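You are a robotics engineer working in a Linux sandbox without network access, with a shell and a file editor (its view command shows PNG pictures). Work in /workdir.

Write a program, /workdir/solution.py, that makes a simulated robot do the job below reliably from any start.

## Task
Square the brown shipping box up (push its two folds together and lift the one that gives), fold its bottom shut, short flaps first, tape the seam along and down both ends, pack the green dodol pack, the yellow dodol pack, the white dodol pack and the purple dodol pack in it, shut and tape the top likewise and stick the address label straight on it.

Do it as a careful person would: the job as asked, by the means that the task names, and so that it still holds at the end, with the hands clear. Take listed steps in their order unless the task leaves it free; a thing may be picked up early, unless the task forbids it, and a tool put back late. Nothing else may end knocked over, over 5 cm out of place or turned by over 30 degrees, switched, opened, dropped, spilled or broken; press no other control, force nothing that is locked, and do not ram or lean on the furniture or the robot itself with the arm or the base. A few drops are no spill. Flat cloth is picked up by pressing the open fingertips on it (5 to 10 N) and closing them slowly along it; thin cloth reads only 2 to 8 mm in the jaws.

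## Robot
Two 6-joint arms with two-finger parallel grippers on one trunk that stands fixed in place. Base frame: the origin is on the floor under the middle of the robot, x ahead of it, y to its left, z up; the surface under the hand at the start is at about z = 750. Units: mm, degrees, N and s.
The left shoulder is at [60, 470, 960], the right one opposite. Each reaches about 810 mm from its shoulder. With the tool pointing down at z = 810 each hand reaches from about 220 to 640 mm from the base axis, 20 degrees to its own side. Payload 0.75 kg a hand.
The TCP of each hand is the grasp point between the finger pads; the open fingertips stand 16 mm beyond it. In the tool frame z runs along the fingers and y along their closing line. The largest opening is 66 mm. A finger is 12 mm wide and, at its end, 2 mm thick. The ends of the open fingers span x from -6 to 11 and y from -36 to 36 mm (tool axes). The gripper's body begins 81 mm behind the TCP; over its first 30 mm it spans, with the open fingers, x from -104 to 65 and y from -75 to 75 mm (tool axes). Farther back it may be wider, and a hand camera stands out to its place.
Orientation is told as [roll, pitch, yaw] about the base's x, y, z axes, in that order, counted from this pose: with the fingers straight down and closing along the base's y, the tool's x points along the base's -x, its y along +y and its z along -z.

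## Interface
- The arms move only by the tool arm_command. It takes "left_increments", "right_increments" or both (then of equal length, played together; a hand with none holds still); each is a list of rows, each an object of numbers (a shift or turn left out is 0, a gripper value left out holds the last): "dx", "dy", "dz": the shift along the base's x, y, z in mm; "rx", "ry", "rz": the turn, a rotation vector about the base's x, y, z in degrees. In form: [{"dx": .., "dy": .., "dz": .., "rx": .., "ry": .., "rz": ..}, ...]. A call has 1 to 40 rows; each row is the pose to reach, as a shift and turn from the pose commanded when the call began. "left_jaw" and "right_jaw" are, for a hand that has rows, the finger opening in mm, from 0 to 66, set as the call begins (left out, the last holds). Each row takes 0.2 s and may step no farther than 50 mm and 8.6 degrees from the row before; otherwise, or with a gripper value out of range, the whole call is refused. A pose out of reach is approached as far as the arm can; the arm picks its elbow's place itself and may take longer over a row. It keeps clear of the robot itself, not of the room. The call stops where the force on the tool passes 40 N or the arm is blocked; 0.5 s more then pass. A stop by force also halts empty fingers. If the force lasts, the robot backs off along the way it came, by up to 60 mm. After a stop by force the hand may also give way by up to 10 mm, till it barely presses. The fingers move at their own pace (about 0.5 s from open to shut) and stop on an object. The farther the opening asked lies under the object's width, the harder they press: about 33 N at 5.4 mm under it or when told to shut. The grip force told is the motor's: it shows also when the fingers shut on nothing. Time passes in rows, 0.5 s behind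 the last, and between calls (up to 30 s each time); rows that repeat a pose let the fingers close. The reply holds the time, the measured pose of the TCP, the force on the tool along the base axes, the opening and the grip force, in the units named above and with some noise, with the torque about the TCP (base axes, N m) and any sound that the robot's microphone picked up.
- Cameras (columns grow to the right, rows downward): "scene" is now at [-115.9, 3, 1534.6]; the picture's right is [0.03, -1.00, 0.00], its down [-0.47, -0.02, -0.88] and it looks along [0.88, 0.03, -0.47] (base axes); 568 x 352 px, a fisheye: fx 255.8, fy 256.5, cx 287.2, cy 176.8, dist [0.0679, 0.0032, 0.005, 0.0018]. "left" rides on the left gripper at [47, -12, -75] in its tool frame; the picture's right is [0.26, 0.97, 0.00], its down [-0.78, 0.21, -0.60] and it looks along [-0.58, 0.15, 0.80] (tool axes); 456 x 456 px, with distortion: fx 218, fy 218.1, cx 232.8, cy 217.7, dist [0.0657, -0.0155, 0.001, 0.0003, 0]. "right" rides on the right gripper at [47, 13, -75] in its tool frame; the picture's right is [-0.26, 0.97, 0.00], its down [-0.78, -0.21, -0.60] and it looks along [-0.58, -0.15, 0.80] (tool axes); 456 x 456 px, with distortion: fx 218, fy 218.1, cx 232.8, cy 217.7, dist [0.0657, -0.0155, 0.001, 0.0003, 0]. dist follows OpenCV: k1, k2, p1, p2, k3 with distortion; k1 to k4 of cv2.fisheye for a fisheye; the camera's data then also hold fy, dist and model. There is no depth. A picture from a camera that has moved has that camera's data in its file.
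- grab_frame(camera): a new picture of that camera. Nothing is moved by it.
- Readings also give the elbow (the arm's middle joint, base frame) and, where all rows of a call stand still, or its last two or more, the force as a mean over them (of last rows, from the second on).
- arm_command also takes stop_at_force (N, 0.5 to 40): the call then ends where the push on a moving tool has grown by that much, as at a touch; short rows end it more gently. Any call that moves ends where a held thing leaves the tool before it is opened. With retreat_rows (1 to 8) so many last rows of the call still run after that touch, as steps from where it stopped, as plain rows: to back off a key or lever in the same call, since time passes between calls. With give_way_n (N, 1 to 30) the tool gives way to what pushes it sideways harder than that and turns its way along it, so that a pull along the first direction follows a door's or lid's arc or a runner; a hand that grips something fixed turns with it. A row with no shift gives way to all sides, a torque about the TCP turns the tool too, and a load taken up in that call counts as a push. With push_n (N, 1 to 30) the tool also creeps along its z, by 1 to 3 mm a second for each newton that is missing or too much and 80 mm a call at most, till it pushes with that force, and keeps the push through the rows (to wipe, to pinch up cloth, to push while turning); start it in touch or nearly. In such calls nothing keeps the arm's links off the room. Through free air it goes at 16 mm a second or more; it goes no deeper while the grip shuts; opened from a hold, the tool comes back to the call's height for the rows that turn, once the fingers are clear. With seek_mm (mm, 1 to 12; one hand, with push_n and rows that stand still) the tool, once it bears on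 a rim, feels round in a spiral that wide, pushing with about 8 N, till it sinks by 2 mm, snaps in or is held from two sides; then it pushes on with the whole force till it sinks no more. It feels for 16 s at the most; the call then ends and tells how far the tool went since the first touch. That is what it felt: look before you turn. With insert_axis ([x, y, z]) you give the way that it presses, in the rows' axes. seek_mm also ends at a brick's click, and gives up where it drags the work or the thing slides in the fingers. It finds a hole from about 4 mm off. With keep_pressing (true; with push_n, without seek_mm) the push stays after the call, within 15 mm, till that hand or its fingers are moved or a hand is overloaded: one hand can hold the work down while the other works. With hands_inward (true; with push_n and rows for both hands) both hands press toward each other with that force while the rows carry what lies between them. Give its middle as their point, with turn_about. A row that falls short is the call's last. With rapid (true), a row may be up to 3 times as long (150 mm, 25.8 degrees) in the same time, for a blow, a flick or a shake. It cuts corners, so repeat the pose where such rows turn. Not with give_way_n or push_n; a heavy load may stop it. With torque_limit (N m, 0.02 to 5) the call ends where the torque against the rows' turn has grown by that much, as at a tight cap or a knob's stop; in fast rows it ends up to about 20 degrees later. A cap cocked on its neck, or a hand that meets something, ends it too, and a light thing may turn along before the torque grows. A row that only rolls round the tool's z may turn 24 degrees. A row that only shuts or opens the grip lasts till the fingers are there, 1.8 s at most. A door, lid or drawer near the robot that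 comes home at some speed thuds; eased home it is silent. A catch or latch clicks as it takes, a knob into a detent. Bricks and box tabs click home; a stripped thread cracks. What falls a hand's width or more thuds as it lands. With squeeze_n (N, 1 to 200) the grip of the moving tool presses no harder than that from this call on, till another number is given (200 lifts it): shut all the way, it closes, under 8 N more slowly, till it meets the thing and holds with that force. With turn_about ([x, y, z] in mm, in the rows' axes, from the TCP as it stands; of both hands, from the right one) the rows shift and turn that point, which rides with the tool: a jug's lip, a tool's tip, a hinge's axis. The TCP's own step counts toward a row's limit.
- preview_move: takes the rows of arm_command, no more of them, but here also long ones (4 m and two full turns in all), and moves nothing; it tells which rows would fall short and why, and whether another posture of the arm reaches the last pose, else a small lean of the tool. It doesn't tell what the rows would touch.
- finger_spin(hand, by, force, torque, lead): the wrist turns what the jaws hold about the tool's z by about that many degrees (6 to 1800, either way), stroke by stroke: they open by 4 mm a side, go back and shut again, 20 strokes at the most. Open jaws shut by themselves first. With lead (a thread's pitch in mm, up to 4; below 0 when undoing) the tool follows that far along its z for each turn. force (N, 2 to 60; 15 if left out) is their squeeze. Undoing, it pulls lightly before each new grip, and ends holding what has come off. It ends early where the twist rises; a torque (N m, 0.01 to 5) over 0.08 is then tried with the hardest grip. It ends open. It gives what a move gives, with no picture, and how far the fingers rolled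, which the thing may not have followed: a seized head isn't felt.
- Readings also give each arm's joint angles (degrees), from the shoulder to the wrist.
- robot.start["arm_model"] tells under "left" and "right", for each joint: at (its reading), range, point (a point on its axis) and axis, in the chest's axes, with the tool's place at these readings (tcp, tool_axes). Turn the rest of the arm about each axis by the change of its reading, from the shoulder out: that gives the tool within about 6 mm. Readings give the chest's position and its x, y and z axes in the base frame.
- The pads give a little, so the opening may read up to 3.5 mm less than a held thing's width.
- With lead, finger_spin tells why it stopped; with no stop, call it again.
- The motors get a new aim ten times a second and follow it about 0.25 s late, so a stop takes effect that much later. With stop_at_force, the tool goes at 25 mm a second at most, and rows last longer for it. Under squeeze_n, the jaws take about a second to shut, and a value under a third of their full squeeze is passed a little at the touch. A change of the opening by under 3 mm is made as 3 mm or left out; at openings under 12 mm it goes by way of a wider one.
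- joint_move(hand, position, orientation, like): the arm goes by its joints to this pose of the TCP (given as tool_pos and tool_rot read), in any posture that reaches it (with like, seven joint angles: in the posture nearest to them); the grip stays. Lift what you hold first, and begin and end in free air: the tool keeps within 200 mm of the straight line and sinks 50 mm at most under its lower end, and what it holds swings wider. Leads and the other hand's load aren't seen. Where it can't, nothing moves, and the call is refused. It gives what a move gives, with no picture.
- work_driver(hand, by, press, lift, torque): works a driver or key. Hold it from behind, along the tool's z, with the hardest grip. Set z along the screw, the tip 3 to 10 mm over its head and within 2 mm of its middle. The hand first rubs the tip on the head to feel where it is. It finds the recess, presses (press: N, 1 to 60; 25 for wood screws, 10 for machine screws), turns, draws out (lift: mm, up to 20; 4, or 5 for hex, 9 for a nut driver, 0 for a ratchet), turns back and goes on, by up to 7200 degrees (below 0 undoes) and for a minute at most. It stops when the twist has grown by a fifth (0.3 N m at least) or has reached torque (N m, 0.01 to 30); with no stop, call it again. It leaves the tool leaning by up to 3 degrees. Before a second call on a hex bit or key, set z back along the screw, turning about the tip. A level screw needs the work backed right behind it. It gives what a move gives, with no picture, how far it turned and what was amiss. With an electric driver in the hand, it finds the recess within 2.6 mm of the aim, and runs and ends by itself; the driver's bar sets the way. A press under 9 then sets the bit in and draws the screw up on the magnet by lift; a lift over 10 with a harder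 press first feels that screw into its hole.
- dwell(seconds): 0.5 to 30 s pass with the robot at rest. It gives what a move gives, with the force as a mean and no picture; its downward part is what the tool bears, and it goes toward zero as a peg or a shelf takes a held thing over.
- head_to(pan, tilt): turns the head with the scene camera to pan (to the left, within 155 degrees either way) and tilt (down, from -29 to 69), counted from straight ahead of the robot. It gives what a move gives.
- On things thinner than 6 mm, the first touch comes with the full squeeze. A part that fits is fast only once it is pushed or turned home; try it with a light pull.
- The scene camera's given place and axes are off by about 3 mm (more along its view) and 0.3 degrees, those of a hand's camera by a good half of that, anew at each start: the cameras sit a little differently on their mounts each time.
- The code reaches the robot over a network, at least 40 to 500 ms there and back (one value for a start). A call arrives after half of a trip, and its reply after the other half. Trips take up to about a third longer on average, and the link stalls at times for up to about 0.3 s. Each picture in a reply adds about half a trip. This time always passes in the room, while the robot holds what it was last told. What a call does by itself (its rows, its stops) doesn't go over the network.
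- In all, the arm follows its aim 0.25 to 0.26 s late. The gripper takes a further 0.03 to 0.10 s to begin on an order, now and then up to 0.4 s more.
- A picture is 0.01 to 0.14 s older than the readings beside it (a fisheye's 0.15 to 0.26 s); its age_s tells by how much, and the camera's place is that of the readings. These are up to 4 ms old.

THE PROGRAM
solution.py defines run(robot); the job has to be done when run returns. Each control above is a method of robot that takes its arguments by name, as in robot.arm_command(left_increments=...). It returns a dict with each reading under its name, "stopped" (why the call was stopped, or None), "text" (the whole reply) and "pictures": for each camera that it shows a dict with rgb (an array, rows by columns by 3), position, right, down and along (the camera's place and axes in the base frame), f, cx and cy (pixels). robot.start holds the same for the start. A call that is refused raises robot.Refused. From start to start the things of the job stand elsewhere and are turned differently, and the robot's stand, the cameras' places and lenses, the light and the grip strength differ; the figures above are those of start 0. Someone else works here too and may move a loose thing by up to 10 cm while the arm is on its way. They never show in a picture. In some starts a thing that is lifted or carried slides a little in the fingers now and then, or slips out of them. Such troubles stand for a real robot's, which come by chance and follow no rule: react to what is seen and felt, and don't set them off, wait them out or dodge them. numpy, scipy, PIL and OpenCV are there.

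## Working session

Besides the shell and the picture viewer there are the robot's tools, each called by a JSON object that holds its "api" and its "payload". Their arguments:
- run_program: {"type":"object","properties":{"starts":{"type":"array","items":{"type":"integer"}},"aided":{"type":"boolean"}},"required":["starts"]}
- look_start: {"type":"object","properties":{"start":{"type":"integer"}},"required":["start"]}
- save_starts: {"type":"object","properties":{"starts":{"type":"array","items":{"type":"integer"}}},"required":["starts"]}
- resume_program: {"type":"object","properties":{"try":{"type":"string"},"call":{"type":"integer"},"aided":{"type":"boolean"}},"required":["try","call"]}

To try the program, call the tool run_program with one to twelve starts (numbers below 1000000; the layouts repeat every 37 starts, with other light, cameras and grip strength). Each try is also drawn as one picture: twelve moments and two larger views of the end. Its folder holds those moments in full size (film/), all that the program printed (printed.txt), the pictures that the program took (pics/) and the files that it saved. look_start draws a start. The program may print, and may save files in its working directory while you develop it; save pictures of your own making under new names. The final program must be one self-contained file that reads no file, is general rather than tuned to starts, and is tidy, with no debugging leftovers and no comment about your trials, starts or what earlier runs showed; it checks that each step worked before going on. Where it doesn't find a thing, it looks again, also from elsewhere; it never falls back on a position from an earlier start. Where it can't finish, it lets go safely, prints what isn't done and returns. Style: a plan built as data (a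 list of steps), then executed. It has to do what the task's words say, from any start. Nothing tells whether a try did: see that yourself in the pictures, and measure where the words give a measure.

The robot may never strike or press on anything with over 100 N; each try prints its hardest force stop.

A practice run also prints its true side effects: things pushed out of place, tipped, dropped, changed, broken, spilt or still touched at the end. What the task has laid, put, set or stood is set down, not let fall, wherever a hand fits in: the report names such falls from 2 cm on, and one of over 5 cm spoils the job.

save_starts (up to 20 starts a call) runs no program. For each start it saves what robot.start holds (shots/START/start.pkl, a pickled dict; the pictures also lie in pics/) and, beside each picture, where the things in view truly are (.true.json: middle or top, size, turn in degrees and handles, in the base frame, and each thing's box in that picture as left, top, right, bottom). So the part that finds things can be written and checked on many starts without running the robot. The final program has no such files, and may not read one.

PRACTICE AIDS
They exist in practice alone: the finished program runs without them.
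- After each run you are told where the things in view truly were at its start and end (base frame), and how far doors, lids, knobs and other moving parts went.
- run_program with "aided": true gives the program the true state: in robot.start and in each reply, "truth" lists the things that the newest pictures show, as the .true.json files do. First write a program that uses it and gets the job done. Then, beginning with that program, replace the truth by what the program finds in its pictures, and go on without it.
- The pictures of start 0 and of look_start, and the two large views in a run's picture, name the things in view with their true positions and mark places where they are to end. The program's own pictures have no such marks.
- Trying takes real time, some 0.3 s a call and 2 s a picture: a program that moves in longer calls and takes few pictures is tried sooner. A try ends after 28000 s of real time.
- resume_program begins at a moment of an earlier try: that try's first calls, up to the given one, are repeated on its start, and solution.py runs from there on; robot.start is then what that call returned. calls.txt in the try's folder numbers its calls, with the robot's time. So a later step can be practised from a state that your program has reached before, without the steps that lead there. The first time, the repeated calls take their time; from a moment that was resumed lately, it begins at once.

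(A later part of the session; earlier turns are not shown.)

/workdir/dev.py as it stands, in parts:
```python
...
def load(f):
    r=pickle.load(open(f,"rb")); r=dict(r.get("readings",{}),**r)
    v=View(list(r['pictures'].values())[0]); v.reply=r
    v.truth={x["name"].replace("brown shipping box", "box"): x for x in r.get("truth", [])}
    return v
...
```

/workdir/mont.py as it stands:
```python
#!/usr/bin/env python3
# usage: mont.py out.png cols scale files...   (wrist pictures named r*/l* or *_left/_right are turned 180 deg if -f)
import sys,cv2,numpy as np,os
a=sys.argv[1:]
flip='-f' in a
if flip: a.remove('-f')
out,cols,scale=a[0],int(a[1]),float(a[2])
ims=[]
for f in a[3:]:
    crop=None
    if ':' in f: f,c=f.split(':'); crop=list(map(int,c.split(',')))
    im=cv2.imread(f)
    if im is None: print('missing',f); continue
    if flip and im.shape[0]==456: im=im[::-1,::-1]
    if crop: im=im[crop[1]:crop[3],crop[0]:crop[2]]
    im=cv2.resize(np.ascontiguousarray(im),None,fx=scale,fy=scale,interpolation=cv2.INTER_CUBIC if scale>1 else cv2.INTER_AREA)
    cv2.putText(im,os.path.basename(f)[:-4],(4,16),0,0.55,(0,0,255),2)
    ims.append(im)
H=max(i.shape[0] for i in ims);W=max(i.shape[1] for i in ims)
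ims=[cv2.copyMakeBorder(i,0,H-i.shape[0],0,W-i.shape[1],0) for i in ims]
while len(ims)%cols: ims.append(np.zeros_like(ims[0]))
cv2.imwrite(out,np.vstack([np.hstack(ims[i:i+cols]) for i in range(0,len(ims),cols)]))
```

```bash
cd /workdir && cat exp/e2.py exp/e3.py; cat start0/pics/000_scene.json; cat start0/pics/000_left.json
```

```text
def run(robot):
    b = Bot(robot)
    r = b.call("head_to", pan=-12, tilt=52)
    r = b.move2([down((350, 450, 1050))], [down((450, -450, 1000))])
    D = lambda *a: down((0,0,0), *a)[:3,:3]
    k=0
    for R, c in [(D(0,0),(510,-500,1050)), (D(0,0),(420,-520,950)),(D(0,0),(645,-480,930)), (D(0,-5),(635,-478,905)), (D(0,-5),(620,-470,905)),(D(-60,0),(620,-420,900)),(D(-90,0),(635,-400,870)), (D(-120,0),(680,-400,870))]:
        b.move("right", cam_pose("right", R, c)); b.show("b", ["right"])
        r = b.snap("right", "r%d" % k); k+=1
    b.move("right", down((500, -450, 950), 0, 0))
    for R, c in [(D(90,0),(640,-560,870)),(D(90,0),(460,-600,900))]:
        b.move("right", shifted(cam_pose("right", R, c),(0,0,80)), cam_pose("right", R, c)); b.show("b", ["right"])
        r = b.snap("right", "r%d" % k); k+=1
        b.move("right", shifted(cam_pose("right", R, c),(0,0,80)))
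    b.move("right", down((500, -450, 950), 0, 0))
    k=0
    for R, c in [(D(0,0),(400,-200,1050)), (D(0,0),(450,-180,1100)),(D(0,-20),(450,-200,1100)),(D(30,20),(350,-230,1000)),(D(90,20),(480,-400,1000))]:
        b.move("right", cam_pose("right", R, c)); b.show("b", ["right"])
        r = b.snap("right", "b%d" % k); k+=1
    T=truth(r)
    print(list(T))

def nearest(h, T, q):
    c = [p for p in postures(h, T)]
    if not c: return None
    return min(c, key=lambda p: np.abs(p - q)[3:].sum())

def path_ok(b, h, T, m=4):
    q = b.q(h)
    for P in b.rows(h, [T], 20, 4):
        n = nearest(h, P, q)
        if n is None or joint_margin(n) < m or n[2] < 24 or np.abs(n - q).max() > 20: return False
        q = n
    return True

def run(robot):
    b = Bot(robot)
    rng = np.random.default_rng(1)
    r = b.call("head_to", pan=-12, tilt=52)
    r = b.move2([down((350, 450, 1050))], [down((400, -450, 1000))])
    r = b.snap("scene", "s0")
    tr = dict(truth(robot.start), **truth(r))
    C = (np.array(tr["box back wall"]["centre"]) + tr["box left wall"]["centre"]) / 2 + vec(0, -15, 0)
    data = []
    for h, N in (("right", 30), ("left", 24)):
        k = 0
        while k < N:
            d = rot(UP, rng.uniform(0, 360)) @ rot(Y_AXIS, rng.uniform(0, 50)) @ UP
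            campos = C + d * rng.uniform(280, 400)
            z = unit(C - campos + rng.normal(0, 15, 3))
            x = unit(np.cross(z, rng.normal(0, 1, 3)))
            Rc = np.column_stack([x, np.cross(z, x), z]) @ rot(vec(1, 0, 0), -15)
            R = Rc @ Rotation.from_matrix(CAM_AXES[h]).as_matrix().T
            T = cam_pose(h, R, campos)
            if T[2, 3] < 900 or T[0, 3] > 600 or T[2, 2] > -0.1 or not path_ok(b, h, T): continue
            if gap(T, b.cmd[h])[1] > 110: continue
            P = b.rows(h, [T], 40, 8)
            q0 = b.q(h)
            b.move(h, T)
            q1 = b.q(h)
            qs = []; q = q0
            for X in P: q = nearest(h, X, q); qs.append(q)
            b.snap(h, "%s%02d" % (h[0], k)); k += 1
            data.append(dict(h=h, q0=q0, qs=qs, q1=q1, q2=b.q(h), qr=nearest(h, b.T(h), q1), F=b.F(h)))
            for j in range(2):
                T2 = pose(from_rotvec(rng.normal(0, 2, 3)) @ T[:3, :3], T[:3, 3] + rng.normal(0, 10, 3))
                if path_ok(b, h, T2):
                    q0 = b.q(h); b.move(h, T2)
                    data.append(dict(h=h, q0=q0, qs=[nearest(h, T2, q0)], q1=b.q(h), q2=b.q(h), qr=nearest(h, b.T(h), q0), F=b.F(h)))
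        b.jmove(h, down((400, 450 * SIDE[h], 1050)), like=vec(0, 0, 90, 0, 90, 0))
    pickle.dump(data, open("data.pkl", "wb"))
    b.move2([down((420, 130, 980), -90, 54)], [down((450, -130, 1000), 0, 0)])
    b.snap("left", "g0")
    b.move("right", down((450, -130, 1000), 90, 0))
    b.snap("left", "g1")
    b.move("right", down((450, -130, 1000), 0, 0), down((450, -130, 1000), -90, 0), jaw=0)
    b.snap("left", "g2")
    b.move("left", down((400, 60, 980), -90, 54)); b.move("right", down((450, -80, 960), 0, 0))
    b.snap("left", "g3")
    b.move("right", down((450, -80, 960), -90, 0))
    b.snap("left", "g4")
    b.snap("right", "g5")
{"position": [-115.9, 3.0, 1534.6], "right": [0.0323, -0.9995, 0.0], "down": [-0.4713, -0.0152, -0.8819], "along": [0.8814, 0.0285, -0.4715], "f": 255.8, "cx": 287.2, "cy": 176.8, "fy": 256.5, "dist": [0.0679, 0.0032, 0.005, 0.0018], "model": "fisheye", "age_s": 0.206}{"position": [271.1, 143.5, 1120.2], "right": [-0.2547, 0.9669, 0.0119], "down": [0.7799, 0.1981, 0.5936], "along": [0.5717, 0.1604, -0.8046], "f": 218.0, "cx": 232.8, "cy": 217.7, "fy": 218.1, "dist": [0.0657, -0.0155, 0.001, 0.0003, 0], "model": "radial", "age_s": 0.091}
```

```bash
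cd /workdir && ls runs/004* runs/005* runs/006* runs/007* | tr '\n' ' '; python3 mont.py v/a.png 1 2.2 runs/006_start26/s0.png runs/055_start26/held.png
```

```text
runs/004_start3: calls.txt film film.png l0.pkl l0.png l1.pkl l1.png l2.pkl l2.png l3.pkl l3.png l4.pkl l4.png l5.pkl l5.png pics printed.txt r0.pkl r0.png r1.pkl r1.png r2.pkl r2.png r3.pkl r3.png r4.pkl r4.png r5.pkl r5.png r6.pkl r6.png s0.pkl s0.png solution.py  runs/005_start3: b0.pkl b0.png b1.pkl b1.png b2.pkl b2.png b3.pkl b3.png b4.pkl b4.png calls.txt film film.png pics printed.txt r0.pkl r0.png r1.pkl r1.png r2.pkl r2.png r3.pkl r3.png r4.pkl r4.png r5.pkl r5.png r6.pkl r6.png r7.pkl r7.png r8.pkl r8.png r9.pkl r9.png solution.py  runs/006_start26: calls.txt film film.png pics printed.txt s0.pkl s0.png solution.py  runs/007_start26: cal.pkl calls.txt data.pkl film film.png g0.pkl g0.png g1.pkl g1.png g2.pkl g2.png g3.pkl g3.png g4.pkl g4.png g5.pkl g5.png l00.pkl l00.png l01.pkl l01.png l02.pkl l02.png l03.pkl l03.png l04.pkl l04.png l05.pkl l05.png l06.pkl l06.png l07.pkl l07.png l08.pkl l08.png l09.pkl l09.png l10.pkl l10.png l11.pkl l11.png l12.pkl l12.png l13.pkl l13.png l14.pkl l14.png l15.pkl l15.png l16.pkl l16.png l17.pkl l17.png l18.pkl l18.png l19.pkl l19.png l20.pkl l20.png l21.pkl l21.png l22.pkl l22.png l23.pkl l23.png pics printed.txt r00.pkl r00.png r01.pkl r01.png r02.pkl r02.png r03.pkl r03.png r04.pkl r04.png r05.pkl r05.png r06.pkl r06.png r07.pkl r07.png r08.pkl r08.png r09.pkl r09.png r10.pkl r10.png r11.pkl r11.png r12.pkl r12.png r13.pkl r13.png r14.pkl r14.png r15.pkl r15.png r16.pkl r16.png r17.pkl r17.png r18.pkl r18.png r19.pkl r19.png r20.pkl r20.png r21.pkl r21.png r22.pkl r22.png r23.pkl r23.png r24.pkl r24.png r25.pkl r25.png r26.pkl r26.png r27.pkl r27.png r28.pkl r28.png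 r29.pkl r29.png s0.pkl s0.png solution.py 
```

View /workdir/v/a.png

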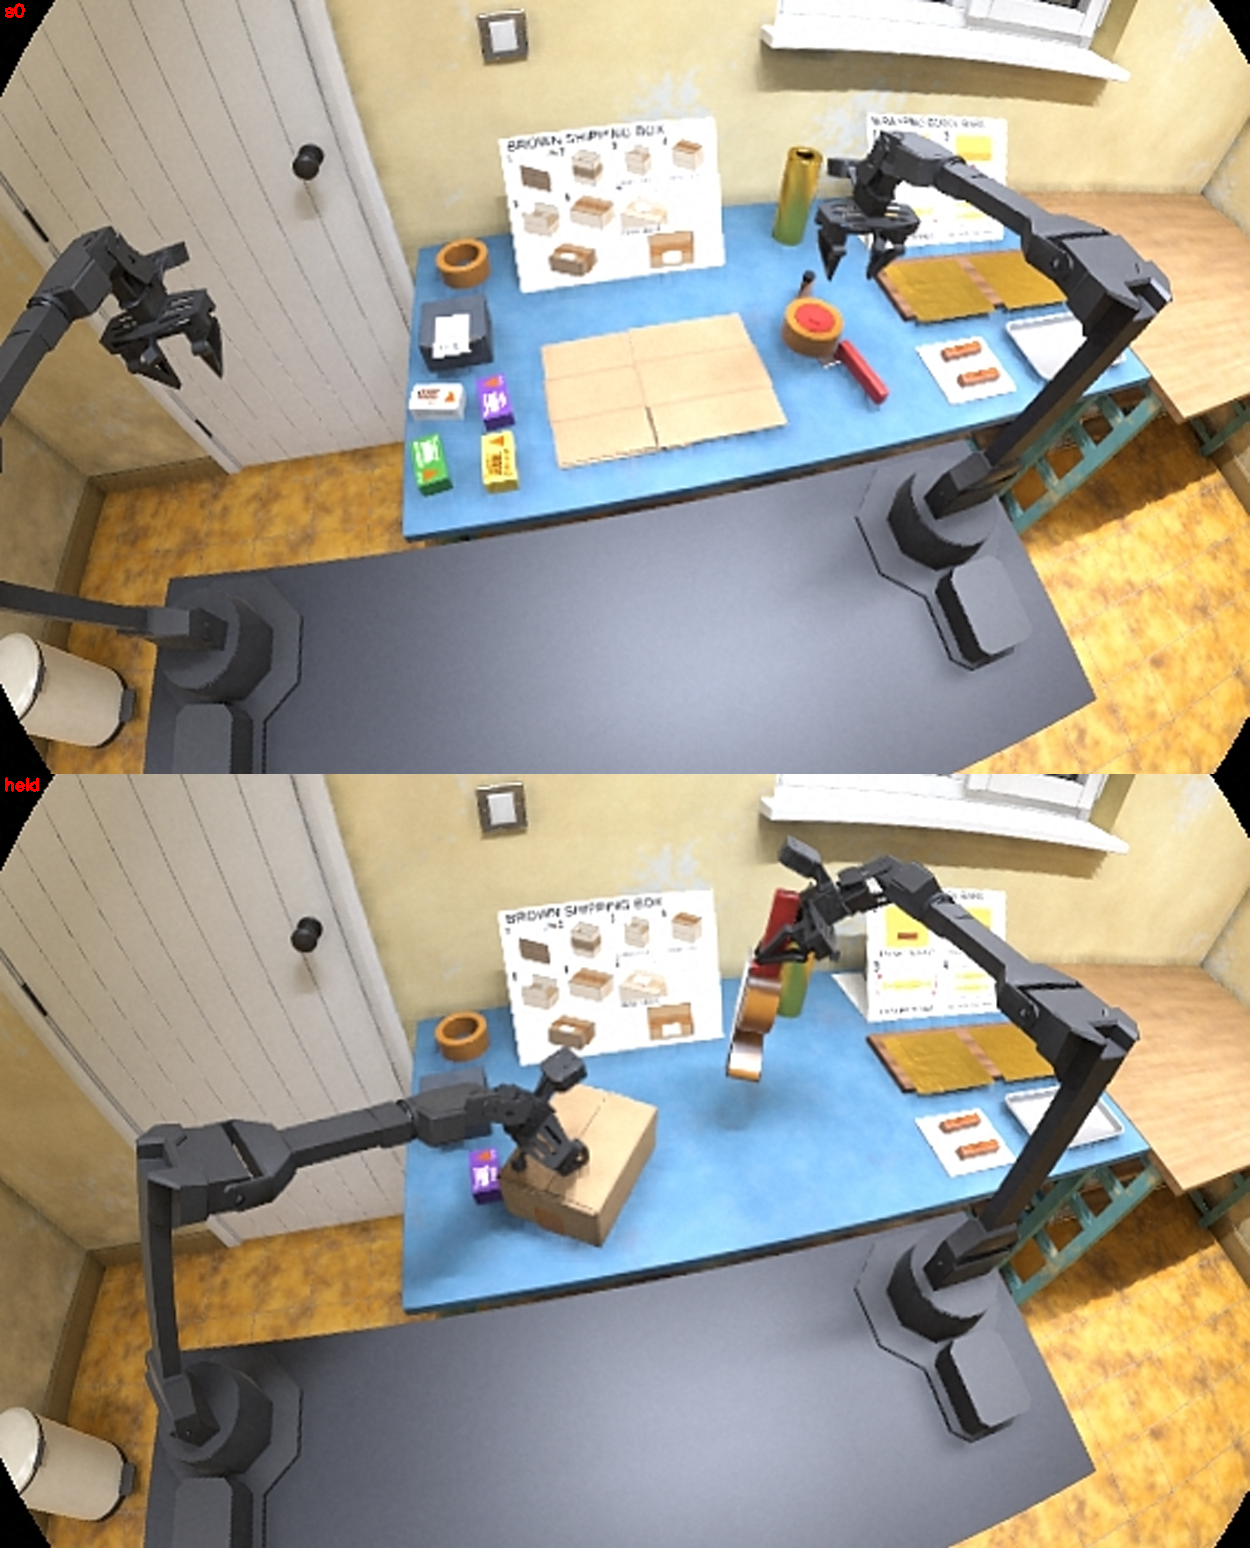

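```bash
mkdir -p /workdir/old && cd /workdir && cp -r src old/src && cp dev.py dry.py old/
mkdir -p prog && cat > prog/00_head.py <<'EOF'
"""Squares a flat shipping box up, shuts and tapes its bottom, packs it, shuts and tapes its top and labels it."""

import itertools
import math

import cv2
import numpy as np
from scipy.ndimage import map_coordinates
from scipy.optimize import least_squares
from scipy.spatial.transform import Rotation


class Failed(Exception):
    """A step did not work."""


EOF
cat > prog/10_geometry.py <<'EOF'
# ---------------------------------------------------------------- geometry (mm, degrees)

X, Y, UP = np.eye(3)
SIDE = {"left": 1.0, "right": -1.0}
OTHER = {"left": "right", "right": "left"}


def vec(*v):
    return np.array(v, float)


def norm(v):
    return math.sqrt(np.dot(v, v))


def unit(v):
    return np.asarray(v, float) / norm(v)


def sin(degrees):
    return math.sin(math.radians(degrees))


def cos(degrees):
    return math.cos(math.radians(degrees))


def atan(y, x):
    return math.degrees(math.atan2(y, x))


def acos(x):
    return math.degrees(math.acos(max(-1.0, min(1.0, x))))


def wrap(degrees, period=360.0):
    return (degrees + period / 2) % period - period / 2


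def cross(a, b):
    return vec(a[1] * b[2] - a[2] * b[1], a[2] * b[0] - a[0] * b[2], a[0] * b[1] - a[1] * b[0])


def from_rotvec(v):
    return cv2.Rodrigues(np.radians(np.asarray(v, float)))[0]


def rotvec(R):
    return np.degrees(cv2.Rodrigues(np.ascontiguousarray(R))[0].ravel())


def rot(axis, degrees):
    return from_rotvec(unit(axis) * degrees)


def pose(R=None, p=None):
    T = np.eye(4)
    if R is not None:
        T[:3, :3] = R
    if p is not None:
        T[:3, 3] = p
    return T


def level(x, y, z, yaw):
    return pose(rot(UP, yaw), (x, y, z))


def small_move(p):
    """The pose of three turns and three shifts."""
    return pose(from_rotvec(p[:3]), p[3:6])


def yaw_of(T):
    return atan(T[1, 0], T[0, 0])


def inv(T):
    return pose(T[:3, :3].T, -T[:3, :3].T @ T[:3, 3])


def apply(T, points):
    return np.asarray(points, float) @ T[:3, :3].T + T[:3, 3]


def shifted(T, d):
    return pose(T[:3, :3], T[:3, 3] + d)


def raised(T, height):
    return shifted(T, UP * height)


def backed(T, distance):
    return shifted(T, -distance * T[:3, 2])


def blend(A, B, t):
    R = from_rotvec(t * rotvec(B[:3, :3] @ A[:3, :3].T)) @ A[:3, :3]
    return pose(R, A[:3, 3] + t * (B[:3, 3] - A[:3, 3]))


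def gap(A, B):
    """Distance and angle between two poses."""
    return norm(A[:3, 3] - B[:3, 3]), acos(((A[:3, :3] * B[:3, :3]).sum() - 1) / 2)


def lean(bearing, tilt):
    """The direction that leans from straight down toward a bearing."""
    return vec(cos(bearing) * sin(tilt), sin(bearing) * sin(tilt), -cos(tilt))


def tool_axes(along, closing):
    """Axes of a tool whose fingers point `along` and close as nearly as can be along `closing`."""
    z = unit(along)
    y = unit(closing - z * np.dot(closing, z))
    return np.column_stack([cross(y, z), y, z])


def touching(R, point, part):
    """The tool pose with axes R that has its point `part` on `point`."""
    return pose(R, point - R @ np.asarray(part, float))


# ---------------------------------------------------------------- arm kinematics

UPPER_ARM, UPPER_ARM_BEND, FOREARM, HAND_LENGTH = 305.9, 11.31, 300.0, 199.8
JOINT_LOW = vec(-175, -104, 22, -175, -105, -175)
JOINT_HIGH = vec(175, 70, 178, 175, 126, 175)
SHOULDER = {hand: vec(60, 470 * s, 960) for hand, s in SIDE.items()}
TOOL_DOWN = np.diag([-1.0, 1.0, -1.0])


def turn_zy(a, b):
    """A turn about z, then one about the turned y."""
    ca, sa, cb, sb = cos(a), sin(a), cos(b), sin(b)
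    return np.array([[ca * cb, -sa, ca * sb], [sa * cb, ca, sa * sb], [-sb, 0, cb]])


def forward(hand, q):
    """Tool pose, elbow and wrist for six joint angles."""
    s = -SIDE[hand]
    elbow = SHOULDER[hand] + turn_zy(s * q[0], q[1] + UPPER_ARM_BEND)[:, 2] * UPPER_ARM
    R = turn_zy(s * q[0], q[1] + q[2])
    wrist = elbow + R[:, 2] * FOREARM
    R = R @ turn_zy(s * q[3], q[4]) @ turn_zy(s * q[5], 0)
    return pose(R, wrist + R[:, 2] * HAND_LENGTH), elbow, wrist


def postures(hand, T):
    """Both wrist postures for a tool pose, within the joints' ranges or not; none if it is too far."""
    s = -SIDE[hand]
    w = T[:3, 3] - T[:3, 2] * HAND_LENGTH - SHOULDER[hand]
    d = norm(w)
    if not 60 < d < UPPER_ARM + FOREARM:
        return []
    swing = atan(w[1], w[0])
    q1 = acos(w[2] / d) - acos((UPPER_ARM ** 2 + d * d - FOREARM ** 2) / (2 * UPPER_ARM * d)) - UPPER_ARM_BEND
    q2 = 180 - acos((UPPER_ARM ** 2 + FOREARM ** 2 - d * d) / (2 * UPPER_ARM * FOREARM)) + UPPER_ARM_BEND
    M = turn_zy(swing, q1 + q2).T @ T[:3, :3]
    a, b, c = atan(M[1, 2], M[0, 2]), acos(M[2, 2]), atan(M[2, 1], -M[2, 0])
    return [vec(s * swing, q1, q2, s * a, b, s * c),
            vec(s * swing, q1, q2, s * wrap(a + 180), -b, s * wrap(c + 180))]


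def nearest_posture(hand, T, like):
    return min(postures(hand, T), key=lambda q: np.abs(wrap(q - like))[3:].sum(), default=None)


def joint_margin(q):
    return float(min((q - JOINT_LOW).min(), (JOINT_HIGH - q).min()))


def follow(hand, poses, q, margin=1.5):
    """Joint angles along closely spaced poses from the posture q on; None where the arm cannot follow."""
    path = []
    for T in poses:
        last, q = q, nearest_posture(hand, T, q)
        if q is None or joint_margin(q) < margin or np.abs(q - last).max() > 45:
            return None
        path.append(q)
    return path


def pushing(place):
    """A place on a path is a pose, or a pose and the force to push with there."""
    return place if isinstance(place, tuple) else (place, np.zeros(3))


def spaced(starts, paths, step, turn):
    """The paths of one or two hands cut into rows of pose and push that keep in step with each other."""
    rows, at = {h: [] for h in paths}, {h: pushing(place) for h, place in starts.items()}
    for i in range(max(map(len, paths.values()))):
        to = {h: pushing(p[min(i, len(p) - 1)]) for h, p in paths.items()}
        n = math.ceil(max(max(*np.divide(gap(at[h][0], to[h][0]), (step, turn)), norm(at[h][1] - to[h][1]) / 3, 1)
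                          for h in paths))
        for h in paths:
            rows[h] += [(blend(at[h][0], to[h][0], k / n), at[h][1] + k / n * (to[h][1] - at[h][1]))
                        for k in range(1, n + 1)]
        at = to
    return rows


def along(path, step=30.0, turn=7.0):
    """Closely spaced poses of one path."""
    poses = [pushing(place)[0] for place in path]
    return [T for T, _ in spaced({0: poses[0]}, {0: poses}, step, turn)[0]]


def courses(hand, path, margin=3.0):
    """The ways in which the joints can take the tool along a path."""
    poses = along(path)
    found = (follow(hand, poses, q, margin) for q in postures(hand, poses[0]))
    return [course for course in found if course]


EOF
python3 - <<'EOF'
import json,glob
import numpy as np
zs=set()
for f in glob.glob('/workdir/shots/*/pics/000_scene.true.json'):
    for x in json.load(open(f))['things']:
        if 'foot_top_z' in x: zs.add((x['name'],tuple(x['foot_top_z']),tuple(x['size'])))
for z in sorted(zs): print(z)
EOF
python3 mont.py v/a.png 4 0.8 -f runs/005_start3/{r0,r1,r2,r5,r8,r9}.png runs/031_start26/gun{0,1,2,3}.png runs/007_start26/g{0,1}.png
```

```text
('address label', (824.0, 826.0), (60.0, 90.0, 0.0))
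('brown shipping box', (750.0, 753.0), (220.0, 96.0, 4.0))
('green dodol pack', (750.0, 786.0), (85.0, 48.0, 36.0))
('label feeder', (750.0, 825.0), (120.0, 118.0, 75.0))
('purple dodol pack', (750.0, 786.0), (85.0, 48.0, 36.0))
('red tape gun', (750.0, 808.0), (307.0, 125.0, 58.0))
('white dodol pack', (750.0, 786.0), (85.0, 48.0, 36.0))
('yellow dodol pack', (750.0, 786.0), (85.0, 48.0, 36.0))
```

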